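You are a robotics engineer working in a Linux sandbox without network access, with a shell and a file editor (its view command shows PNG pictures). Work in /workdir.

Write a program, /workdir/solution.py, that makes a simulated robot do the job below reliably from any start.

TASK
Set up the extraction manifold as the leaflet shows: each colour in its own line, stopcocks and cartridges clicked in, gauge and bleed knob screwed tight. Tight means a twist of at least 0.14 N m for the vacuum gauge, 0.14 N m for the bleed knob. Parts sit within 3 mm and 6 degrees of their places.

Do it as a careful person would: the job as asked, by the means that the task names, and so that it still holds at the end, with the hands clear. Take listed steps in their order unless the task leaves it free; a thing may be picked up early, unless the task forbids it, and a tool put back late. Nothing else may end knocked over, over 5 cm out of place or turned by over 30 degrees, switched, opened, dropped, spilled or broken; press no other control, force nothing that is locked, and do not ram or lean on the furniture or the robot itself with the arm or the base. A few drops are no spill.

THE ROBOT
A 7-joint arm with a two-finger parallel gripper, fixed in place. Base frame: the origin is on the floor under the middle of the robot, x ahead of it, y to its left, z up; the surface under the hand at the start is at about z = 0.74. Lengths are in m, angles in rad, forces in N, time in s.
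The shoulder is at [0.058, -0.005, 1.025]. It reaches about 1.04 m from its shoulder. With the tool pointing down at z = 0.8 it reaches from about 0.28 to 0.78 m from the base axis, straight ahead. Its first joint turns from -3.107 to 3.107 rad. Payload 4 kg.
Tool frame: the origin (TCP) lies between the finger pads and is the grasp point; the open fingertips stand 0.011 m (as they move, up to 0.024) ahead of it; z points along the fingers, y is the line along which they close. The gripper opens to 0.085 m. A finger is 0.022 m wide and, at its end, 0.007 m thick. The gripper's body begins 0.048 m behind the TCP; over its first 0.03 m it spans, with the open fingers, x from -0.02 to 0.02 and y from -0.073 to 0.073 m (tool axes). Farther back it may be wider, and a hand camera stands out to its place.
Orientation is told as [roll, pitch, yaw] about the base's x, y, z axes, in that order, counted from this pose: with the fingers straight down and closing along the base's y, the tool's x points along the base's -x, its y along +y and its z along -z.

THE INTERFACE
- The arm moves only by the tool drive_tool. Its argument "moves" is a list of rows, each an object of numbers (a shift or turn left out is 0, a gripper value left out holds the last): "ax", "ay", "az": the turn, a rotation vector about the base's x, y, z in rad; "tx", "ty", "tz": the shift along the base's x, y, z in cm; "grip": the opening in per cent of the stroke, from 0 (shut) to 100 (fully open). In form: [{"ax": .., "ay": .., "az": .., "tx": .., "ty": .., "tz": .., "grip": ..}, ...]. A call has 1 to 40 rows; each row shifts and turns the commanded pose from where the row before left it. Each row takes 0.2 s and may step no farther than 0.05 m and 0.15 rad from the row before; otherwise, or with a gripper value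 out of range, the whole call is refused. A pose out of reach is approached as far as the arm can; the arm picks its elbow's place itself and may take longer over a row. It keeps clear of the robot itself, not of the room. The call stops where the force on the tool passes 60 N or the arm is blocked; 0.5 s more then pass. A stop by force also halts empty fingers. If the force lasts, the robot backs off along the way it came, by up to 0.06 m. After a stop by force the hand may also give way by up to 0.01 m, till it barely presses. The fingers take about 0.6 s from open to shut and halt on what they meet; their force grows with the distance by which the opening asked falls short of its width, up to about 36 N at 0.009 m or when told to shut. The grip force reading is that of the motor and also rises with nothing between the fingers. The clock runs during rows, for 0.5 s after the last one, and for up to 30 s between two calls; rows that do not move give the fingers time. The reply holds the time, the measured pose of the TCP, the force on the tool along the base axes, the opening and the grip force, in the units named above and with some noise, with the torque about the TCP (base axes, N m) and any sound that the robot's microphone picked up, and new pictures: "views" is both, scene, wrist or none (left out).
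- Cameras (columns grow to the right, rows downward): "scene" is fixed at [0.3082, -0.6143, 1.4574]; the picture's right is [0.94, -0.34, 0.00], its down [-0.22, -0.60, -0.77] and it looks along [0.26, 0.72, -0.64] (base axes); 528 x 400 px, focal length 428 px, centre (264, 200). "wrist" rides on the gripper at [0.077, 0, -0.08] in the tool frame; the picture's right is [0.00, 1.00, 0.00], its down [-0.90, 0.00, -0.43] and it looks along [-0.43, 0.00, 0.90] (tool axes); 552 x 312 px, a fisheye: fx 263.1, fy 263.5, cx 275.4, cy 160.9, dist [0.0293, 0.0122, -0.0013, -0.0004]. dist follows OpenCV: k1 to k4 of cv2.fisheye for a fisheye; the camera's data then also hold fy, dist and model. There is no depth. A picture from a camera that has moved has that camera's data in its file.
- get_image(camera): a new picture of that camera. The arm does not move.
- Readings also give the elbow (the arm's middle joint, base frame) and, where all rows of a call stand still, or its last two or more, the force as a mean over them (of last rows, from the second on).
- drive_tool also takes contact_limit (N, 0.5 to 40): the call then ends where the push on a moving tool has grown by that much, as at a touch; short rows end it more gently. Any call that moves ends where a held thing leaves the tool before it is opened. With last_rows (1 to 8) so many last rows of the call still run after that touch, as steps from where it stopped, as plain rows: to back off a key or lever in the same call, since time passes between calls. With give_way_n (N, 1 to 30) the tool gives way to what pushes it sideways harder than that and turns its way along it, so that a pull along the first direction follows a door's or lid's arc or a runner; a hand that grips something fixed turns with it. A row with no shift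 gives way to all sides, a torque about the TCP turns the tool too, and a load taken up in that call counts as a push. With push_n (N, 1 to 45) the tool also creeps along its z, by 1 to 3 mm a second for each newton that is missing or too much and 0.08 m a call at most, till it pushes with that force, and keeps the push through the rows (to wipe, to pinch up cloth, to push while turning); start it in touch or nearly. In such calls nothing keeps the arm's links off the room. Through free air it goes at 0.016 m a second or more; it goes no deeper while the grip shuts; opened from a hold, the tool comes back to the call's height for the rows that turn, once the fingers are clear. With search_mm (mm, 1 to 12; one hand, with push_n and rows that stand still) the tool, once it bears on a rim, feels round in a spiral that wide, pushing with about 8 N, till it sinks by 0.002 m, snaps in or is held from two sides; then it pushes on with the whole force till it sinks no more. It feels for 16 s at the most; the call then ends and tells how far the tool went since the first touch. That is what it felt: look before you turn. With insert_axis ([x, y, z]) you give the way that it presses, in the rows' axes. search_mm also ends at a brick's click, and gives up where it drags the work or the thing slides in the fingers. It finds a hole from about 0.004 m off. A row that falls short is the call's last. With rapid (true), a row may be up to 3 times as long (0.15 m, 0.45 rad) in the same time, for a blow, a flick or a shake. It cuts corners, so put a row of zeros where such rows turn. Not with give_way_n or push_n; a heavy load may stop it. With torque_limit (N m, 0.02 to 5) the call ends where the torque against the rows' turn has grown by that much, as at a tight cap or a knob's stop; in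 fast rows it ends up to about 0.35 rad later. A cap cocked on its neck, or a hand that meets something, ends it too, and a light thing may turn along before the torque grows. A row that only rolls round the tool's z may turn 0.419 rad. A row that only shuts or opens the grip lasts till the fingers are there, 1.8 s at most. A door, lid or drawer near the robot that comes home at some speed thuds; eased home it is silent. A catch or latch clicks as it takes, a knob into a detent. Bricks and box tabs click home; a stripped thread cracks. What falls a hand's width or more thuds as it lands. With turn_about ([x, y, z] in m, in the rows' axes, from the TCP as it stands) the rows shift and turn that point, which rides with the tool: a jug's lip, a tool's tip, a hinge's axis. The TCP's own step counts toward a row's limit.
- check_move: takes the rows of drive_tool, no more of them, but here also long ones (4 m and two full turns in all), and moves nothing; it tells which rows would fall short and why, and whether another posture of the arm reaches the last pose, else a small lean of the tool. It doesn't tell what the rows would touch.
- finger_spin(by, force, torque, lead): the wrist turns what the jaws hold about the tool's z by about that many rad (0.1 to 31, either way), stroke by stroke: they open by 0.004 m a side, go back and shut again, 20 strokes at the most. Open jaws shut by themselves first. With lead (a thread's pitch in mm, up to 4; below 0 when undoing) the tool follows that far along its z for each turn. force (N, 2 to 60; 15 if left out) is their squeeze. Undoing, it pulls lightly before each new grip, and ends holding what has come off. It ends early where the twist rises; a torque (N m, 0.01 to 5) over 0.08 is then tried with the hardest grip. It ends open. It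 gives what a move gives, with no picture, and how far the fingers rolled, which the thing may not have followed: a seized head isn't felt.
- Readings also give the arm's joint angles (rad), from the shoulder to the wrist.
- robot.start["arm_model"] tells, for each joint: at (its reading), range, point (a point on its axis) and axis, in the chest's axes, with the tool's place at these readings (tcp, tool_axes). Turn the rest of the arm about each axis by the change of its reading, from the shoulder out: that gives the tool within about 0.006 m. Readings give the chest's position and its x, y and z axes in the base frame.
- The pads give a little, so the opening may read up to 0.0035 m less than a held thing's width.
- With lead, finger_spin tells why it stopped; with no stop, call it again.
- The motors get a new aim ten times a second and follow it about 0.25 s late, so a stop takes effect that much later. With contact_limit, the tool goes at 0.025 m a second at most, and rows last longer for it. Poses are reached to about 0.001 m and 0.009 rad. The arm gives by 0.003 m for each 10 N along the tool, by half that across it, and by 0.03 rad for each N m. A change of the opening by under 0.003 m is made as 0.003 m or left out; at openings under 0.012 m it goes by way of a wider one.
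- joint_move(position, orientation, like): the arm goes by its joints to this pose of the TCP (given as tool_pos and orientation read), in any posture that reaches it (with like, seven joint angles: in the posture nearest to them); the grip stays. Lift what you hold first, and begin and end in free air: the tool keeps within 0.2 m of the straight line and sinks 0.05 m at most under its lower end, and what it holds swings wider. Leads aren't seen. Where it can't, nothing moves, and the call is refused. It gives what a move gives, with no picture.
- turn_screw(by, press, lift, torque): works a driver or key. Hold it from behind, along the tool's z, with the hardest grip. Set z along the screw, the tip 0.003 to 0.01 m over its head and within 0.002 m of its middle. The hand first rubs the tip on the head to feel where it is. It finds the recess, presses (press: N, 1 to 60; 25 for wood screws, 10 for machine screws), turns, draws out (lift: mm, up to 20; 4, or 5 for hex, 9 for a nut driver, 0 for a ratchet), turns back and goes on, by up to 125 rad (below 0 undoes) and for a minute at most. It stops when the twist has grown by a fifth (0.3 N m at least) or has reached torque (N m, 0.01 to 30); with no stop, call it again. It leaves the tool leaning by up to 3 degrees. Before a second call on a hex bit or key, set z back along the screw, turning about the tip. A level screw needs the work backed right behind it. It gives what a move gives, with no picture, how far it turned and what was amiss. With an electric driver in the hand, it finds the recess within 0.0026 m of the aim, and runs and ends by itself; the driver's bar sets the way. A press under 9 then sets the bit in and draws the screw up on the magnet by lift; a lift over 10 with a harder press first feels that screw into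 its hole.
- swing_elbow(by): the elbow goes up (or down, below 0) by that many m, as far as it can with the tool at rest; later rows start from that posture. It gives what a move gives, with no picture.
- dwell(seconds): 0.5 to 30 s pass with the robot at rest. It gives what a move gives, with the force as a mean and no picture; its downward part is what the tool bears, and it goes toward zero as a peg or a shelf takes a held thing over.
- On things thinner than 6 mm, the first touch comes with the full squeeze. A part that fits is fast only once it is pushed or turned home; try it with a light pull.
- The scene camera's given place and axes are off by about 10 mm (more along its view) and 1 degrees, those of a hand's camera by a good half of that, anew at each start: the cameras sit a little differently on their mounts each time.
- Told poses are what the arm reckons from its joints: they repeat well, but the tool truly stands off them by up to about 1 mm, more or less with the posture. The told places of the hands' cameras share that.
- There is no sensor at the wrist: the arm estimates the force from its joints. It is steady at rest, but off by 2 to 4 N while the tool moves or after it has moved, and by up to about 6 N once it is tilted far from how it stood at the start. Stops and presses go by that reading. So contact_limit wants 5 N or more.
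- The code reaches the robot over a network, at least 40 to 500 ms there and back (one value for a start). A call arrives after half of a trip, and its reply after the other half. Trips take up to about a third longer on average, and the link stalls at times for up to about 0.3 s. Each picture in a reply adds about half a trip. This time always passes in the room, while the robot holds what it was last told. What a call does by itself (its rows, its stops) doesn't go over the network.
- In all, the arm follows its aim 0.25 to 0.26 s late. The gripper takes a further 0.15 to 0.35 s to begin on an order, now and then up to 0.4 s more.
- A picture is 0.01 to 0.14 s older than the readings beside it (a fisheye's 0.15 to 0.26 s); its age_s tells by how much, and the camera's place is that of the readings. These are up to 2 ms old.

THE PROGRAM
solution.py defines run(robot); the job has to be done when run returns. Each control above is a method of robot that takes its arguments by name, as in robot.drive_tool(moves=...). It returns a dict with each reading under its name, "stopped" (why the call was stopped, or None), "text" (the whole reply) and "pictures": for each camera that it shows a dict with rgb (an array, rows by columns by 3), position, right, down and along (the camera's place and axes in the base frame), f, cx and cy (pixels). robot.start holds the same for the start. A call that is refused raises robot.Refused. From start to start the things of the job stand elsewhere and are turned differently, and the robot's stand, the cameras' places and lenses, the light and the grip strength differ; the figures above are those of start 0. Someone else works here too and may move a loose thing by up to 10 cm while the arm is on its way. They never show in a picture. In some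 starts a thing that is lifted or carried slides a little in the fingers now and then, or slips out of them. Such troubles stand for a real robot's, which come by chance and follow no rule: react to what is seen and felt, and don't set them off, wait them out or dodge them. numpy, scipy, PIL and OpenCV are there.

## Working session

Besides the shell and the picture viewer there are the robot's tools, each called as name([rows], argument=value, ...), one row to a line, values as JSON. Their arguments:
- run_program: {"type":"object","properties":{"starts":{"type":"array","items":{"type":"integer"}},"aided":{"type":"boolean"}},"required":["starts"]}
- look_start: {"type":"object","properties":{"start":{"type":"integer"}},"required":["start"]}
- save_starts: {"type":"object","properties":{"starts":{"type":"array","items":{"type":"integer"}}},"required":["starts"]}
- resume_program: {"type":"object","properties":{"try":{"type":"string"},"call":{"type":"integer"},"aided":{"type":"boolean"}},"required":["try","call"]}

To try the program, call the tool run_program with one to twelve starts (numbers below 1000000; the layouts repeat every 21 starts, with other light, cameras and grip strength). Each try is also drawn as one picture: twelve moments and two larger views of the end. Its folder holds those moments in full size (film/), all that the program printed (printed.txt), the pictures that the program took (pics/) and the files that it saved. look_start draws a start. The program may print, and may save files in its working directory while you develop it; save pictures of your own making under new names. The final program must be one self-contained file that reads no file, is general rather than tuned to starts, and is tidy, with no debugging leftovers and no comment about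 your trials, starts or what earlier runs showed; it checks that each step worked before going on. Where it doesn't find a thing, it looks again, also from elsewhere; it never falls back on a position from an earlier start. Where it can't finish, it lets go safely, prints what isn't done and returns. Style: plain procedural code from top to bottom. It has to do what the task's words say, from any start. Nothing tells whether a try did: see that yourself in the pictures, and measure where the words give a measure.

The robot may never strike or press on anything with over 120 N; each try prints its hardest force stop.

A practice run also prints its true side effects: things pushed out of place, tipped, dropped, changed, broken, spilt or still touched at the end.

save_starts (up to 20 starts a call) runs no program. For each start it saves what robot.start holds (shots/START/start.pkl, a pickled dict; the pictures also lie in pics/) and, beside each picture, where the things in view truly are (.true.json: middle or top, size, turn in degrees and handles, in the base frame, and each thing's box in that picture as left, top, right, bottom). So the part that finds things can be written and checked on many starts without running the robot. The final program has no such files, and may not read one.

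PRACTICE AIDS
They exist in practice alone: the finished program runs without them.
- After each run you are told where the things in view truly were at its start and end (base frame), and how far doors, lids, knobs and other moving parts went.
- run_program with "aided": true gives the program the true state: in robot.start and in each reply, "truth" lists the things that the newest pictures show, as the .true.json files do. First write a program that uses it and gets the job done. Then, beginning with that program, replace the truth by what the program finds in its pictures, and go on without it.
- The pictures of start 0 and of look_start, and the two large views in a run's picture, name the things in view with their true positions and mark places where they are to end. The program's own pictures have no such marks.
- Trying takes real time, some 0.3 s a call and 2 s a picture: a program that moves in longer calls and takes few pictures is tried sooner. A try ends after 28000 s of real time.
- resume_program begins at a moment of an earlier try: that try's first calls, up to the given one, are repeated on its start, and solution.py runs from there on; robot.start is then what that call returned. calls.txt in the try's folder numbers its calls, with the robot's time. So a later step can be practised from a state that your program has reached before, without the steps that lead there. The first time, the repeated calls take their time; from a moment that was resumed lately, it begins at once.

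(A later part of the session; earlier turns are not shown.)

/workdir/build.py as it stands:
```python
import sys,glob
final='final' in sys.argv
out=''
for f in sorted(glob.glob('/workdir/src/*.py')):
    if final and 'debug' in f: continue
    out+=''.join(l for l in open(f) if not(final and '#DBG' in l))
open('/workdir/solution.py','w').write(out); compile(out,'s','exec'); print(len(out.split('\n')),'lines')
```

View /workdir/v/m.png

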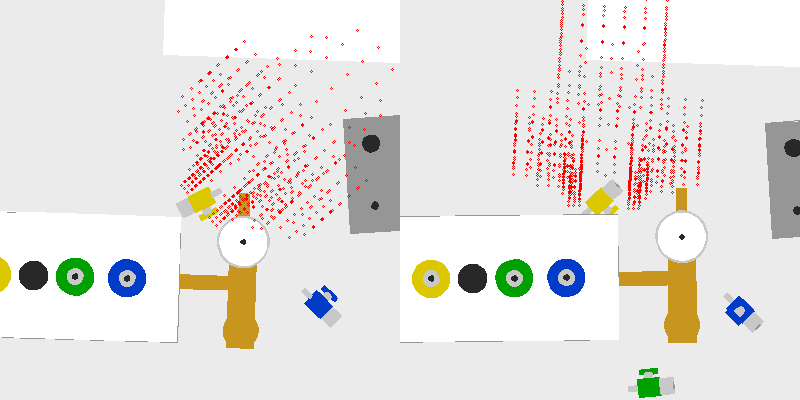

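```bash
cd /workdir && python3 build.py && wc -l solution.py src/*.py
```

```text
1862 lines
  1861 solution.py
   315 src/a_shapes.py
   148 src/b_vision.py
   242 src/c_search.py
   256 src/d_motion.py
   198 src/e_things.py
   642 src/f_job.py
    60 src/z_debug.py
  3722 total
```

```bash
cd /workdir && cat src/a_shapes.py
```

```text
"""Sets up the extraction manifold as its leaflet shows.

Every thing is described by a few cylinders and boxes. The same description serves to find
it in the hand camera's pictures (by fitting its edges) and to keep the hand clear of it.
Poses are 4 x 4 matrices; a part's origin is the middle of its foot, its z points up.
"""
import collections
import functools
import heapq
import itertools

import cv2
import numpy as np
from numpy.linalg import inv as inverse
from scipy.spatial.transform import Rotation

TABLE = 0.74
UP = np.array([0.0, 0.0, 1.0])

# What a surface looks like. Where two meet, the earlier one tells what edge to look for.
RED, YELLOW, GREEN, BLUE, BRASS, TINTED, DARK, BRIGHT, PALE, PLAIN, GLASS = range(11)
COLOURS = ("red", "yellow", "green", "blue")
HUES = ((0, 24), (46, 24), (130, 55), (220, 40), (42, 30))  # middle and half width, degrees
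LINES = (-0.072, -0.032, 0.032, 0.072)              # along the chamber, in the colours' order
STUDS = {"bleed knob": (0.1603, -0.036), "gauge": (0.1603, 0.032)}
SLOTS = (-0.069, -0.023, 0.023, 0.069)              # along the rack and the holder
ROWS = {"tube": 0.024, "cartridge": -0.024}         # across the rack
HEIGHT = {"tube": 0.080, "cartridge": 0.070, "stopcock": 0.035, "cup": 0.048, "gauge": 0.028, "bleed knob": 0.025}

# How wide a part is where it is held, how far over its foot the fingertips stand, what it goes into,
# how far over that thing's foot it comes to rest by its own weight, and how deep it has entered by then.
Part = collections.namedtuple("Part", "width level host height depth")
PARTS = {"carrier": Part(0.018, 0.066, "chamber", 0.011, 0.097),
         "tube": Part(0.0158, 0.064, "carrier", 0.006, 0.037),
         "lid": Part(0.022, 0.023, "chamber", 0.101, 0.007),
         "bleed knob": Part(0.0266, 0.012, "chamber", 0.0897, 0.001),
         "gauge": Part(0.0392, 0.013, "chamber", 0.085, 0.0055),
         "stopcock": Part(0.0117, 0.0265, "lid", 0.022, 0.005),
         "cartridge": Part(0.0158, 0.051, "lid", 0.048, 0.008),
         "cup": Part(0.0281, 0.028, "lid", 0.104, 0.014)}

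# A thing's name is its kind and, if it has one, its line. These are the leaflet's steps.
STEPS = ([("carrier",)] + [("tube", line) for line in range(4)] + [("lid",), ("bleed knob",), ("gauge",)]
         + [(kind, line) for kind in ("stopcock", "cartridge", "cup") for line in range(4)])


class Stuck(Exception):
    """A step that can't be done."""


# ---------------------------------------------------------------- poses

def pose(x=0.0, y=0.0, z=0.0, yaw=0.0, pitch=0.0):
    """A shift, then a turn about z, then a turn about the new y."""
    c, s, cp, sp = np.cos(yaw), np.sin(yaw), np.cos(pitch), np.sin(pitch)
    return np.array([[c * cp, -s, c * sp, x], [s * cp, c, s * sp, y], [-sp, 0, cp, z], [0, 0, 0, 1.0]])


def screw(step):
    """The pose of a shift (step[:3]) and a rotation vector (step[3:])."""
    T = pose(*step[:3])
    T[:3, :3] = cv2.Rodrigues(np.array(step[3:], float))[0]
    return T


def unscrew(T):
    return np.r_[T[:3, 3], Rotation.from_matrix(T[:3, :3]).as_rotvec()]


def apply(T, points):
    return np.asarray(points) @ T[:3, :3].T + T[:3, 3]


def raised(T, height):
    return pose(z=height) @ T


def yaw_of(T):
    """The turn about the vertical, told by the y axis, which leaning leaves level."""
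    return np.arctan2(-T[0, 1], T[1, 1])


def wrap(angle):
    return (angle + np.pi) % (2 * np.pi) - np.pi


def apart(A, B):
    return np.linalg.norm(A[:3, 3] - B[:3, 3])


# ---------------------------------------------------------------- shapes

def cylinder(radius, z0, z1, look, x=0.0, y=0.0, frame=np.eye(4)):
    return frame @ pose(x, y, (z0 + z1) / 2), np.array([radius, radius, (z1 - z0) / 2]), True, look


def disc(radius, z, look, x=0.0, y=0.0):
    return cylinder(radius, z - 0.0001, z + 0.0001, look, x, y)


def box(x0, x1, y0, y1, z0, z1, look, frame=np.eye(4)):
    low, high = np.array([x0, y0, z0]), np.array([x1, y1, z1])
    return frame @ pose(*(low + high) / 2), abs(high - low) / 2, False, look


def solids(pieces):
    """Pieces as arrays: their frames, half sizes, whether they are round, and looks."""
    return tuple(np.array(column) for column in zip(*pieces))


def placed(shape, T):
    return (T @ shape[0],) + shape[1:]


def grown(shape, margin):
    return (shape[0], shape[1] + margin) + shape[2:]


def joined(shapes):
    return tuple(np.concatenate(column) for column in zip(*shapes))


def picked(shape, which):
    return tuple(column[which] for column in shape)


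@functools.lru_cache(None)
def shape_of(kind, colour=None):
    lines = list(enumerate(LINES))
    along_x, along_y = pose(pitch=np.pi / 2), pose(yaw=np.pi / 2, pitch=np.pi / 2)
    if kind == "chamber":
        pieces = [box(-.108, .108, s * .0365, s * .0445, 0, .108, GLASS) for s in (-1, 1)]
        pieces += [box(s * .100, s * .108, -.0445, .0445, 0, .108, GLASS) for s in (-1, 1)]
        pieces += [disc(.007, .0005, DARK, s * .0952, t * .0321) for s in (-1, 1) for t in (-1, 1)]
        pieces += [box(x - .014, x + .014, -.0447, -.0446, .0158, .0273, c) for c, x in lines]
        pieces += [box(-.09, .09, -.0445, -.044, .013, .030, PLAIN)]
        pieces += [cylinder(.004, .0805, .0905, BRASS, *xy) for xy in STUDS.values()]
        pieces += [box(.150, .171, -.0495, .045, .0626, .0805, BRASS),
                   cylinder(.005, .108, .150, BRASS, frame=pose(z=.0715) @ along_x),
                   cylinder(.004, .045, .069, BRASS, frame=pose(.1603, 0, .0715) @ along_y),
                   cylinder(.005, 0, .0626, BRASS, .1603, 0)]
    elif kind == "carrier":
        pieces = [box(-.0985, .0985, -.0345, .0345, 0, .006, PLAIN), box(-.0985, .0985, -.018, .018, .006, .0422, PLAIN),
                  cylinder(.006, .0422, .068, PLAIN), cylinder(.009, .068, .086, PLAIN)]
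        pieces += [disc(.0157, .0424, c, x) for c, x in lines] + [disc(.0103, .0425, PLAIN, x) for x in LINES]
    elif kind == "lid":
        pieces = [box(-.098, .098, -.0345, .0345, 0, .007, PLAIN), box(-.112, .112, -.048, .048, .007, .0181, PLAIN),
                  box(-.1115, .1115, -.0478, .0478, .0181, .0183, BRIGHT),
                  cylinder(.007, .0184, .025, DARK), cylinder(.011, .025, .040, DARK)]
        for c, x in lines:
            pieces += [disc(.0143, .0184, c, x), cylinder(.0062, .0185, .027, PALE, x), disc(.0022, .027, DARK, x)]
    elif kind == "tube":
        pieces = [cylinder(.0075, 0, .0525, PLAIN), cylinder(.008, .0525, .0783, colour), cylinder(.0082, .0783, .080, BRIGHT),
                  disc(.0066, .080, PLAIN)]
    elif kind == "cartridge":
        pieces = [cylinder(.002, 0, .008, PALE), cylinder(.0068, .008, .0325, PALE), cylinder(.0082, .0325, .062, colour),
                  cylinder(.0081, .062, .0697, PALE), cylinder(.0081, .0697, .070, BRIGHT), disc(.0058, .070, PLAIN)]
    elif kind == "stopcock":
        pieces = [cylinder(.002, 0, .008, PALE), cylinder(.0068, .008, .0248, colour), cylinder(.006, .0248, .035, PALE),
                  cylinder(.003, -.0115, 0, PALE, frame=pose(z=.0165) @ along_y),
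                  box(-.002, .002, -.014, -.0115, .0095, .0235, colour), disc(.0022, .035, PLAIN)]
    elif kind == "cup":
        pieces = [cylinder(.005, 0, .014, PALE), cylinder(.010, .014, .020, PALE), cylinder(.0144, .020, .0474, PALE),
                  disc(.0147, .0475, BRIGHT), disc(.0126, .0476, PLAIN)]
    elif kind == "gauge":
        pieces = [cylinder(.010, 0, .0125, PLAIN), cylinder(.0195, .0123, .025, DARK), cylinder(.0199, .025, .0279, PALE),
                  disc(.0182, .028, BRIGHT), disc(.0019, .0283, DARK)]
    elif kind == "bleed knob":
        pieces = [cylinder(.010, 0, .0135, BRASS), cylinder(.0135, .0135, .0253, BRASS)]
    elif kind == "holder":
        pieces = [box(-.089, .089, -.044, .044, 0, .0179, PLAIN)]
        pieces += [disc(r, .018, DARK, x, y) for x in SLOTS for y, r in ((-.024, .003), (.024, .0066))]
    elif kind == "rack":
        pieces = [box(-.089, .089, -.044, .044, 0, .034, PLAIN)]
    elif kind == "full rack":
        pieces = [box(-.089, .089, -.044, .044, 0, .034, PLAIN)]
        for x in SLOTS:
            pieces += [cylinder(.008, .0565, .0825, TINTED, x, ROWS["tube"]), disc(.0078, .0826, PLAIN, x, ROWS["tube"]),
                       cylinder(.008, .036, .0665, TINTED, x, ROWS["cartridge"]),
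                       cylinder(.0079, .0665, .074, BRIGHT, x, ROWS["cartridge"])]
    elif kind == "leaflet":
        sheet = pose(z=.003, pitch=0.52)
        pieces = [box(0, .001, -.2115, .2115, 0, .297, BRIGHT, sheet), box(.002, .16, -.21, .21, 0, .002, PLAIN)]
        pieces += [cylinder(.0085, -.0002, 0, c, frame=sheet @ pose(0, -.081 - .586 * x, .0425) @ along_x) for c, x in lines]
    else:   # the neighbour's apparatus: two bottles in a tray, beside white cases
        pieces = [box(-.035, .032, -.097, .036, 0, .019, BLUE), box(-.166, -.054, -.11, .02, 0, .0495, PLAIN),
                  box(-.166, -.054, -.11, .02, .0495, .05, BRIGHT), box(-.166, .122, -.4, -.115, 0, .055, PLAIN)]
        for colour, y in ((RED, 0), (BLUE, -.0615)):
            pieces += [cylinder(.028, .019, .122, PLAIN, 0, y), cylinder(.0135, .124, .141, colour, 0, y)]
    return solids(pieces)


def surface(frame, half, is_round, spacing):
    """Points all over a piece."""
    ticks = [np.linspace(-h, h, int(np.ceil(2 * h / spacing)) + 1) for h in half]
    points = np.stack(np.meshgrid(*ticks), -1).reshape(-1, 3)
    points = points[(abs(points) > half - 1e-9).any(1)]
    if is_round:
        points[:, :2] *= (abs(points[:, :2]).max(1) / (np.hypot(*points[:, :2].T) + 1e-12))[:, None]
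    return apply(frame, points)


def distances(shape, points, most=0.04):
    """How far each point lies outside the shape, up to most."""
    frames, halves, rounds, _ = shape
    centres, extents = frames[:, :3, 3], np.einsum("pij,pj->pi", abs(frames[:, :3, :3]), halves) + most
    near = np.flatnonzero(((centres + extents > points.min(0)) & (centres - extents < points.max(0))).all(1))
    point, piece = np.nonzero((abs(points[:, None] - centres[near]) < extents[near]).all(2))
    piece = near[piece]
    local = np.einsum("ni,nij->nj", points[point] - centres[piece], frames[piece, :3, :3])
    out, radial = abs(local) - halves[piece], np.hypot(local[:, 0], local[:, 1]) - halves[piece, 0]
    out[rounds[piece], 0], out[rounds[piece], 1] = radial[rounds[piece]], -1
    least = np.full(len(points), most)
    np.minimum.at(least, point, np.linalg.norm(np.maximum(out, 0), axis=1) + np.minimum(out.max(1), 0))
    return least


def cast(shape, eye, targets):
    """The piece that each ray from the eye meets first (-1: none), and where (1: at the target)."""
    frames, halves, rounds, _ = shape
    start = np.einsum("pi,pij->pj", eye - frames[:, :3, 3], frames[:, :3, :3])
    way = ((targets - eye) @ frames[:, :3, :3]) + 1e-12
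    start, halves = start[:, None], halves[:, None]
    one, other = (-halves - start) / way, (halves - start) / way
    enter, leave = np.minimum(one, other).max(2), np.maximum(one, other).min(2)
    a, b = (way[..., :2] ** 2).sum(2), (way * start)[..., :2].sum(2)
    square = b * b - a * ((start[..., :2] ** 2).sum(2) - halves[..., 0] ** 2)
    root = np.sqrt(np.maximum(square, 0))
    enter[rounds] = np.maximum(enter, (-b - root) / a)[rounds]
    leave[rounds] = np.where(square > 0, np.minimum(leave, (root - b) / a), -1)[rounds]
    enter[(enter > leave) | (enter < 0)] = np.inf
    depth = enter.min(0)
    return np.where(np.isfinite(depth), enter.argmin(0), -1), depth


def outlines(shape, eye):
    """Points along the pieces' edges as the eye sees them, with tangents and their piece.

    Glass has none, nor has a print that is seen edge on.
    """
    found = []
    for i, (frame, half, is_round, look) in enumerate(zip(*shape)):
        local_eye = apply(inverse(frame), eye)
        if look == GLASS or half.min() < 0.0003 and abs(local_eye[half.argmin()]) < 0.25 * np.linalg.norm(local_eye):
            continue
        spacing = 0.012 * np.linalg.norm(local_eye)
        levels = (half[2],) if half[2] < 0.0005 else (half[2], -half[2])
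        strokes = []
        if is_round:
            count = int(np.clip(6.3 * half[0] / spacing, 8, 32))
            turn = np.arange(count) * 2 * np.pi / count
            c, s, zero = np.cos(turn), np.sin(turn), np.zeros(count)
            for z in levels:
                found.append((apply(frame, np.c_[half[0] * c, half[0] * s, zero + z]),
                              np.c_[-s, c, zero] @ frame[:3, :3].T, np.full(count, i)))
            spread = np.arccos(half[0] / max(half[0], np.hypot(*local_eye[:2])))
            for side in np.arctan2(local_eye[1], local_eye[0]) + np.array([-spread, spread]):
                strokes.append(((half[0] * np.cos(side), half[0] * np.sin(side), 0), 2))
        else:
            for s in (-1, 1):
                strokes += [((0, s * half[1], z), 0) for z in levels] + [((s * half[0], 0, z), 1) for z in levels]
                strokes += [((s * half[0], t * half[1], 0), 2) for t in (-1, 1)]
        for middle, axis in strokes:
            count = int(min(2 * half[axis] / spacing, 14))
            if count:
                steps = ((np.arange(count) + 0.5) / count * 2 - 1)[:, None] * half[axis] * np.eye(3)[axis]
                found.append((apply(frame, middle + steps), np.tile(frame[:3, axis], (count, 1)), np.full(count, i)))
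    return joined(found)


def edges(shape, eye):
    """The edges that show: points, a step across each, and the look that the step leaves."""
    points, tangents, owner = outlines(shape, eye)
    across = np.cross(tangents, points - eye)
    across *= 0.0003 / (np.linalg.norm(across, axis=1)[:, None] + 1e-12)
    opaque = np.flatnonzero(shape[3] != GLASS)
    piece, depth = cast(picked(shape, opaque), eye, np.r_[points - across, points + across])
    piece, depth = np.where(piece < 0, -1, opaque[piece]).reshape(2, -1), depth.reshape(2, -1)
    looks = np.where(piece < 0, PLAIN, shape[3][piece])
    own = piece == owner
    shows = (own[0] != own[1]) & (np.where(own[0], depth[1], depth[0]) > 0.985) & (looks[0] != looks[1])
    across[looks[1] < looks[0]] *= -1
    return points[shows], across[shows], looks.min(0)[shows]


# ---------------------------------------------------------------- the hand

OPEN = 0.0853
CAMERA = np.array([0.077, 0.0, -0.08])
SIGHT = np.array([-0.432, 0.0, 0.902])


def fingertip(gap):
    """How far the fingertips stand ahead of the TCP."""
    return np.sqrt(0.0575 ** 2 - (0.037 - (OPEN - gap) / 2) ** 2) - 0.033


def fingers(gap):
    """The fingers in the tool's frame."""
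    tip, pieces = fingertip(gap), []
    for width, thickness, front, back in ((.011, .008, 0, .018), (.011, .013, .018, .041),
                                          (.0175, .033, .041, .060), (.020, .052, .060, .080)):
        outer = min(gap / 2 + thickness, 0.075)
        pieces += [box(-width, width, side * gap / 2, side * outer, tip - back, tip - front, PLAIN) for side in (-1, 1)]
    return solids(pieces)


@functools.lru_cache(None)
def hand(gap):
    """Fingers, palm, camera and wrist in the tool's frame, as points with a margin each (x, y, z, margin)."""
    pieces = [(piece, 0.007 if i < 4 else 0.011) for i, piece in enumerate(zip(*fingers(gap)))]
    pieces += [(box(-.02, .02, -.071, .071, -.1, -.05, PLAIN), 0.014), (box(.03, .10, -.04, .04, -.14, -.065, PLAIN), 0.016),
               (cylinder(.045, -.36, -.09, PLAIN), 0.024)]
    return np.concatenate([np.insert(surface(*piece[:3], spacing), 3, max(spacing - 0.009, 0) / 2, axis=1)
                           for piece, spacing in pieces])
```

```bash
cd /workdir && cat src/b_vision.py
```

```text
# ---------------------------------------------------------------- pictures

def develop(raw, tool, gap):
    """A hand camera's picture as layers (each colour, any colour, lightness) with its pose."""
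    rgb = raw["rgb"].astype(np.float32) / 255
    sample = rgb[10:200:3, 40:-40:3].reshape(-1, 3)
    sample = sample[(sample.min(1) > 0.15) & (sample.max(1) < 0.95)]
    gain = np.ones(3, np.float32)
    for tolerance in (0.3, 0.12, 0.06):
        shown = sample * gain
        grey = sample[np.ptp(shown, axis=1) < tolerance * shown.max(1)]
        if len(grey) > 50:
            gain = np.median(grey.max(1)[:, None] / grey, axis=0)
    rgb = cv2.GaussianBlur(np.minimum(rgb * gain, 1), (0, 0), 0.6)
    hue, saturation, value = cv2.split(cv2.cvtColor(rgb, cv2.COLOR_RGB2HSV))
    layers = [saturation * value * np.clip(2 - 2 * abs((hue - middle + 180) % 360 - 180) / width, 0, 1)
              for middle, width in HUES]
    u, _, vt = np.linalg.svd(np.array([raw["right"], raw["down"], raw["along"]], float).T)
    told = pose(*raw["position"])
    told[:3, :3] = u @ vt
    return {"layers": np.array(layers + [saturation * value, rgb.mean(2)], np.float32), "told": told, "pose": told, "tool": tool,
            "fingers": placed(fingers(gap), tool), "dist": raw["dist"],
            "focal": np.array([raw["f"], raw["fy"]]), "centre": np.array([raw["cx"], raw["cy"]])}


def project(picture, points):
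    q = apply(inverse(picture["pose"]), points)
    radius = np.hypot(q[..., 0], q[..., 1]) + 1e-9
    angle = np.arctan2(radius, q[..., 2])
    a2, (k1, k2, k3, k4) = np.minimum(angle * angle, 2), picture["dist"]
    bent = angle * (1 + a2 * (k1 + a2 * (k2 + a2 * (k3 + a2 * k4))))
    return picture["centre"] + picture["focal"] * q[..., :2] * (bent / radius)[..., None]


def framed(picture, pixels, border=4):
    height, width = picture["layers"].shape[1:]
    u, v = pixels[..., 0], pixels[..., 1]
    return ((u > border) & (u < width - border) & (v > border) & (v < height - border)
            & (np.hypot(u - width / 2, v - height / 2) < 0.52 * width))


def in_front(shape, eye, points):
    """The opaque pieces that might hide some of the points, and the first piece in any case."""
    middle = points.mean(0)
    way, offsets = middle - eye, shape[0][:, :3, 3] - eye
    aside = offsets - np.clip(offsets @ way / (way @ way), 0, 1)[:, None] * way
    near = np.linalg.norm(aside, axis=1) < np.linalg.norm(shape[1], axis=1) + np.linalg.norm(points - middle, axis=1).max()
    near[0] = True
    return picked(shape, near & (shape[3] != GLASS))


def measure(picture, shape, reach, blockers):
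    """Looks for the shape's edges within reach (pixels).

    Gives their points, their offsets in pixels, the offsets' change with the points, and
    whether an edge was found.
    """
    eye = picture["pose"][:3, 3]
    points, across, looks = edges(shape, eye)
    if not len(points):
        return points, np.zeros(0), points, np.zeros(0, bool)
    pixels = project(picture, points)
    normal = project(picture, points + across) - pixels
    length = np.linalg.norm(normal, axis=1)[:, None]
    normal /= length
    free = framed(picture, pixels)
    blockers = in_front(joined([picture["fingers"]] + blockers), eye, points)
    for side in (-1.5, 1.5):
        free &= cast(blockers, eye, points + side * across / length)[1] > 1
    points, looks, pixels, normal = points[free], looks[free], pixels[free], normal[free]
    if not len(points):
        return points, np.zeros(0), points, np.zeros(0, bool)
    steps, each = np.arange(-reach - 2.5, reach + 2.51, 0.5), np.arange(len(points))
    where = (pixels[:, None] + steps[:, None] * normal[:, None]).astype(np.float32)
    profiles = np.array([cv2.remap(layer, where, None, cv2.INTER_LINEAR, borderMode=cv2.BORDER_REPLICATE)
                         for layer in picture["layers"]])
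    own, light, steps = profiles[np.minimum(looks, DARK), each], profiles[DARK], steps[4:-4]
    drop, darkening = own[:, 3:-5] - own[:, 5:-3], light[:, 3:-5] - light[:, 5:-3]
    purity = np.maximum(own - 0.01, 0) / (light + 0.1)
    shaded = -0.6 * darkening * np.clip((purity[:, :-8] - purity[:, 8:]) / 0.06, 0, 1)
    drop[looks < BRASS] = np.maximum(drop, shaded)[looks < BRASS]
    drop[looks == DARK] *= -1
    drop[looks == PALE] = np.maximum(drop, -0.25 * drop)[looks == PALE]
    drop[looks == BRASS] = np.maximum(drop, np.maximum(0.6 * darkening, -0.3 * darkening))[looks == BRASS]
    peaks = (drop[:, 1:-1] >= drop[:, :-2]) & (drop[:, 1:-1] >= drop[:, 2:])
    best = (peaks * drop[:, 1:-1] / (1 + (steps[1:-1] / reach) ** 2)).argmax(1) + 1
    before, peak, after = (drop[each, best + k] for k in (-1, 0, 1))
    offsets = steps[best] + 0.25 * np.clip((after - before) / (2 * peak - before - after + 1e-6), -1, 1)
    found = peaks[each, best - 1] & (peak > 0.025)
    slopes = np.stack([((project(picture, points + 1e-4 * axis) - pixels) * normal).sum(1) / 1e-4
                       for axis in np.eye(3)], 1)
    return points, offsets, slopes, found


def equations(sighting, frame, reach):
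    """Weighted rows that tell the sighting's offsets from a small screw in the frame, and the weights."""
    points, offsets, slopes, found = sighting
    slopes = slopes @ frame[:3, :3]
    rows = np.c_[slopes, np.cross(apply(inverse(frame), points), slopes)]
    weight = found * np.sqrt(min(1, 40 / max(found.sum(), 1))) / max(0.4, reach / 4)
    return rows * weight[:, None], offsets * weight, weight


def solve(rows, offsets, spreads, so_far):
    """The step that explains most of the offsets, keeping the sum of steps within its spreads."""
    trust, step = np.ones(len(offsets)), np.zeros(len(spreads))
    scale = 1.5 * np.median(abs(offsets[offsets != 0])) if offsets.any() else 1
    for shrink in (1, 0.8, 0.6, 0.5):
        trust = 1 / (1 + ((offsets - rows @ step) / max(scale * shrink * 2, 0.3)) ** 2)
        scaled = rows * spreads
        step = spreads * np.linalg.solve(scaled.T @ (scaled * trust[:, None]) + np.eye(len(spreads)),
                                         scaled.T @ (trust * offsets) - so_far / np.maximum(spreads, 1e-9))
    return step


def fit(shape, T, pictures, spreads, frame, blockers):
    """Moves the shape from T onto its edges in the pictures.

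    The spreads tell how far it may shift along and turn about the axes of the frame. Besides, all
    edges may show a little too far out or in, and each of several pictures may be a little off.
    Gives the pose and, for each edge point, whether it was met.
    """
    spreads = np.r_[spreads, 0.3, [0.0006 * (len(pictures) > 1)] * 3 * len(pictures)]
    total, start = np.zeros(len(spreads)), inverse(frame) @ T
    pixel = min(apart(picture["pose"], frame) / picture["focal"][0] for picture in pictures)
    for reach in np.clip(np.round(np.array([0.007, 0.005, 0.003, 0.0015, 0]) / pixel), 1.5, 12):
        parts = []
        for i, picture in enumerate(pictures):
            own = slice(7 + 3 * i, 10 + 3 * i)
            here = frame @ pose(*total[own])
            sighting = measure(picture, placed(shape, here @ screw(total[:6]) @ start), reach, blockers)
            by_thing, offsets, weights = equations(sighting, here @ pose(*total[:3]), reach)
            rows = np.zeros((len(offsets), len(total)))
            rows[:, :6], rows[:, 6], rows[:, own] = by_thing, weights, by_thing[:, :3]
            parts.append((rows, offsets, sighting[3] & (abs(sighting[1]) < 0.9)))
        rows, offsets, met = joined(parts)
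        if len(offsets) < 8:
            return T, np.zeros(0, bool)
        total[6] = 0
        total = total + solve(rows, offsets, spreads, total)
    return frame @ screw(total[:6]) @ start, met


def share_of(met, doubt=12):
    """The share of edge points that were met, counted lower where there are few."""
    return met.sum() / (len(met) + doubt)
```

```bash
cd /workdir && cat src/c_search.py
```

```text
# ---------------------------------------------------------------- searching

CELL = 0.0025


def worth(picture, blockers):
    """How much each pixel counts: nothing on the fingers and blockers, little near them."""
    height, width = picture["layers"].shape[1:]
    mask = framed(picture, np.stack(np.meshgrid(np.arange(width), np.arange(height)), -1)).astype(np.uint8)
    for shape in [picture["fingers"]] + blockers:
        for piece in zip(*picked(shape, shape[3] != GLASS)):
            pixels = project(picture, surface(*piece[:3], max(piece[1].max() / 2, 0.005)))
            if framed(picture, pixels).any():
                cv2.fillConvexPoly(mask, cv2.convexHull(pixels.round().astype(np.int32)), 0)
    return np.clip((cv2.distanceTransform(mask, cv2.DIST_L2, 3) - 2) / 4, 0, 1)


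def plan_of(pictures, low, high, blockers=()):
    """Readies the pictures to be seen from above, over the area from low to high."""
    xs, ys = (a + CELL * np.arange(4 * np.ceil((b - a) / CELL / 4)) for a, b in zip(low, high))
    return {"grid": np.stack(np.meshgrid(xs, ys, indexing="ij"), -1),
            "views": [(picture, worth(picture, list(blockers))) for picture in pictures]}


def slices(plan, level, layer):
    """Each picture's layer on the plan's cells at a height, with where it is valid and its weight."""
    size = plan["grid"].shape[1::-1]
    rough = cv2.resize(plan["grid"], None, fx=0.25, fy=0.25, interpolation=cv2.INTER_AREA)
    rough = np.dstack([rough, np.full(rough.shape[:2], level)])
    for picture, valid in plan["views"]:
        pixels = cv2.resize(project(picture, rough).astype(np.float32), size)
        valid = cv2.remap(valid, pixels, None, cv2.INTER_LINEAR)
        near = cv2.resize(np.linalg.norm(rough - picture["pose"][:3, 3], axis=2).astype(np.float32) ** -4, size)
        yield cv2.remap(picture["layers"][layer], pixels, None, cv2.INTER_LINEAR), valid, valid * near


def evidence(plan, level, look, radius):
    """Up to 1 for each cell: whether a spot of this look and radius shows there, at that height."""
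    if (level, look, radius) not in plan:
        total, weights = 0, 5.0
        for values, valid, weight in slices(plan, level, min(look, DARK)):
            both = np.dstack([values * valid, valid + 1e-4])
            inner = cv2.GaussianBlur(both, (0, 0), 0.55 * radius / CELL)
            outer = cv2.blur(both, (2 * round(2.2 * radius / CELL) + 1,) * 2)
            rise = (inner[..., 0] / inner[..., 1] - outer[..., 0] / outer[..., 1]) * (-1 if look == DARK else 1)
            total, weights = total + weight * rise / (abs(rise) + 0.05), weights + weight
        plan[level, look, radius] = np.tanh(2 * total / weights)
    return plan[level, look, radius]


def spots(shape):
    """The shape as spots seen from above: on coloured and pale pieces, and inside bright and dark rims.

    Each has a place, a look, a radius and a weight.
    """
    coloured, pale = [], []
    for frame, half, _, look in zip(*picked(shape, (shape[3] <= TINTED) | (shape[3] == PALE))):
        extent = abs(frame[:3, :3]) @ half
        long = extent[:2].argmax()
        radius, count = extent[1 - long], max(1, round(extent[long] / extent[1 - long] / 1.5))
        for step in ((np.arange(count) + 0.5) / count * 2 - 1) * extent[long]:
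            if 0.0015 < radius < 0.02:
                spot = frame[:3, 3] + step * np.eye(3)[long], min(look, BRIGHT), max(radius, 0.003)
                (pale if look == PALE else coloured).append(spot)
    points, across, looks = edges(shape, (TABLE + 0.8) * UP)
    radius = max(0.003, np.ptp(points, axis=0).max() / 40)
    inside = points - 0.4 * radius * across / np.linalg.norm(across, axis=1)[:, None]
    rims = [(point, look, radius) for point, look in zip(inside, looks) if look in (DARK, BRIGHT)]
    groups = (coloured, 2), (pale, min(len(pale) / 3, 1)), (rims[::len(rims) // 24 + 1], min(len(rims) / 12, 1.5))
    return [spot + (weight / len(group),) for group, weight in groups for spot in group]


def guesses(plan, shape, rests):
    """The poses, with scores, in which the shape's spots agree best with the plan."""
    found = []
    for rest, turns in rests:
        marks = spots(placed(shape, rest))
        for yaw in turns:
            score = 0
            for point, look, radius, weight in marks:
                shown = evidence(plan, round(point[2] / 0.004) * 0.004, look, round(radius, 3))
                x, y, _ = apply(pose(yaw=yaw), point) / CELL
                shown = cv2.warpAffine(shown, np.float32([[1, 0, -y], [0, 1, -x]]), shown.shape[::-1])
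                score = score + shown * float(weight / sum(mark[3] for mark in marks))
            for _ in range(max(4, 16 // len(turns))):
                i, j = np.unravel_index(score.argmax(), score.shape)
                found.append((float(score[i, j]), plan["grid"][i, j], pose(*plan["grid"][i, j], yaw=yaw) @ rest))
                cv2.circle(score, (int(j), int(i)), 8, -1, -1)
    kept = []
    for score, place, T in sorted(found, key=lambda guess: -guess[0]):
        rivals = [other for _, there, other in kept if np.linalg.norm(place - there) < 0.015]
        unlike = all(np.trace(other[:3, :3].T @ T[:3, :3]) < 2.5 or abs(other[2, 3] - T[2, 3]) > 0.005 for other in rivals)
        if len(kept) < 24 and len(rivals) < 4 and unlike and (not kept or score > kept[0][0] - 0.25):
            kept.append((score, place, T))
    return [(score, T) for score, _, T in kept]


def rests_of(kind, fallen, floor):
    """The ways in which a thing may rest on a floor, over the origin, each with the turns worth trying.

    A floor over the table may have holes for a part to stand in.
    """
    def turns(count):
        return np.arange(count) * 2 * np.pi / count

    def lying(height, roll=0.0, pitch=np.pi / 2):
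        return pose(z=floor + height, pitch=pitch) @ pose(z=-HEIGHT[kind] / 2, yaw=roll), turns(16)

    spins, holed = turns(8 if kind == "stopcock" else 1), int(floor > TABLE)
    upright, upturned = (pose(z=floor), spins), (pose(z=floor + HEIGHT.get(kind, 0), pitch=np.pi), spins)
    if kind == "stopcock":
        return ([lying(0.007, roll) for roll in (0.33, -0.6, -1.57, -2.54, -3.47)]
                + [(pose(z=floor - 0.0055), spins)] * holed + [upturned] * fallen)
    if kind == "cup":
        return [upright, lying(0.0142), lying(0.0142, pitch=1.134)] + [(pose(z=floor - 0.012), spins)] * holed + [upturned] * fallen
    if kind == "gauge":
        return [upright] + [lying(0.0199), lying(0.0166, pitch=0.888), upturned] * fallen
    if kind == "bleed knob":
        return [upright] + [lying(0.0135), lying(0.0128, pitch=1.317), upturned] * fallen
    if kind in ROWS:
        return [lying(0.008)]
    return [(pose(z=floor), np.linspace(-0.1, 0.1, 7) if kind in ("leaflet", "apparatus") else turns(120))]


def stands(T):
    return T[2, 2] > 0.9


def lies(T):
    return abs(T[2, 2]) <= 0.9


def heading_of(T):
    """Where a lying thing's top points, or how another is turned."""
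    return np.arctan2(T[1, 2], T[0, 2]) if lies(T) else yaw_of(T)


def middle_of(kind, T):
    return apply(T, [0, 0, HEIGHT.get(kind, 0.04) / 2])


def best_views(pictures, point, count):
    """The nearest pictures that show the point. Those from straight above come later, as tops glare there."""
    def drawback(picture):
        way = picture["pose"][:3, 3] - point
        return np.linalg.norm(way) * (1.3 if way[2] > 0.93 * np.linalg.norm(way) else 1)

    shown = [p for p in pictures if framed(p, project(p, point), 20)
             and cast(p["fingers"], p["pose"][:3, 3], point[None])[1][0] > 1]
    return sorted(shown, key=drawback)[:count]


def settle(kind, shape, T, pictures, blockers):
    """Fits a thing that rests on something: it may shift, turn and roll, but hardly rise or tip."""
    turn = 0 if kind in HEIGHT and kind != "stopcock" else 0.3
    tip = 0.015 if kind in HEIGHT and stands(T) and T[2, 3] > TABLE + 0.002 else 0
    spreads = (0.01, 0.01, 0, turn, 0.01, 0.3) if lies(T) else (0.01, 0.01, tip / 50, tip, tip, turn)
    frame = pose(*middle_of(kind, T), heading_of(T))
    return fit(shape, T, pictures, spreads, frame, blockers)


def trails(picture, point, colour):
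    """Whether the colour at a point runs on far from it, as from a plug along its cable."""
    layer, (u, v) = picture["layers"][colour], project(picture, point).astype(int)
    patches = cv2.connectedComponents((layer >= 0.3 * layer[v - 1:v + 2, u - 1:u + 2].mean()).astype(np.uint8))[1]
    length = np.ptp(np.argwhere(patches == patches[v, u]), axis=0).max() / picture["focal"][0]
    return length * np.linalg.norm(picture["pose"][:3, 3] - point) > 0.06


def spout_shown(T, pictures, blockers):
    """The share of the edges of a cup's spout that show. It is what tells a lying cup's ends apart."""
    cup = placed(shape_of("cup"), T)
    _, offsets, _, found = joined([measure(picture, picked(cup, [0]), 2, blockers + [picked(cup, [1, 2])]) for picture in pictures])
    return share_of(found & (abs(offsets) < 1.5), 6)


def likeliest(kind, shape, tried, pictures, blockers):
    """The best of some guesses after each was fitted, and the share of its edges that were met."""
    best = (-1, None, 0)
    for score, T in tried:
        views = best_views(pictures, middle_of(kind, T), 3)
        if views:
            plug = kind == "stopcock" and lies(T) and np.mean(
                [trails(view, middle_of(kind, T), shape[3].min()) for view in views]) > 0.6
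            T, met = settle(kind, shape, T, views, blockers)
            met &= not plug
            if kind == "cup" and lies(T):
                score += 0.8 * (spout_shown(T, views, blockers) - share_of(met))
            best = max(best, (score / 2 + share_of(met, 80), T, share_of(met)), key=lambda entry: entry[0])
    return best[1:]


def recognise(kind, shape, T, pictures, blockers, fallen, floor):
    """Fits a thing near T.

    One that lies is also tried end for end and in its other ways of lying, one that has fallen in all ways.
    """
    tried, (x, y, _) = [(0, T)], middle_of(kind, T)
    for rest, turns in rests_of(kind, fallen, floor):
        if fallen and kind in HEIGHT:
            tried += [(0, pose(x, y, yaw=turn) @ rest) for turn in turns]
        if lies(T) and lies(rest):
            tried += [(0, pose(x, y, yaw=heading_of(T) + flip) @ pose(shift) @ rest)
                      for flip, shift in itertools.product((0, np.pi), (0, -0.008, 0.008, -0.016, 0.016))]
    return likeliest(kind, shape, tried, pictures, blockers)


def table_edge(pictures, low, high, axis, sense):
    """Where the grey table ends along an axis, if the pictures show that."""
    plan = plan_of(pictures, low, high)
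    tint, light, weight = (sum(values ** power * weight for values, _, weight in slices(plan, TABLE, layer)).sum(1 - axis)
                           for layer, power in ((TINTED, 1), (DARK, 1), (DARK, 0)))
    profile = (tint / (light + 1e-6))[::sense]
    rises = np.array([profile[i:i + 12].min() - np.median(profile[i - 12:i]) for i in range(12, len(profile) - 12)])
    rises[weight[::sense][24:] < 100] = 0
    places = (plan["grid"][:, 0, 0], plan["grid"][0, :, 1])[axis][::sense][12:-12]
    return places[rises.argmax()] if rises.max() > 0.14 else None


def calibrated(pictures, shape, T, mount):
    """The hand camera's error on its mount, corrected by pictures of one thing taken from several sides.

    Also gives the share of the thing's edges that were met.
    """
    spreads = np.r_[[0.008] * 3, [0.015] * 3, 0.02, 0.02, 0, 0, 0, 0.1, [0.0004] * 3 * len(pictures)]
    total = np.r_[unscrew(mount), np.zeros(len(spreads) - 6)]
    for reach in (20, 14, 9, 6, 4, 2.5, 1.5, 1.5):
        parts = []
        for i, picture in enumerate(pictures):
            picture["pose"], own = picture["told"] @ screw(total[:6]), slice(12 + 3 * i, 15 + 3 * i)
            here = pose(*total[own]) @ T @ screw(total[6:12])
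            sighting = measure(picture, placed(shape, here), reach, [])
            by_thing, offsets, _ = equations(sighting, here, reach)
            rows = np.zeros((len(offsets), len(total)))
            rows[:, :6], rows[:, 6:12] = -equations(sighting, picture["pose"], reach)[0], by_thing
            rows[:, own] = equations(sighting, pose(), reach)[0][:, :3]
            parts.append((rows, offsets, sighting[3] & (abs(sighting[1]) < 0.9)))
        rows, offsets, met = joined(parts)
        total = total + solve(rows, offsets, spreads, total)
    return screw(total[:6]), met.mean()
```

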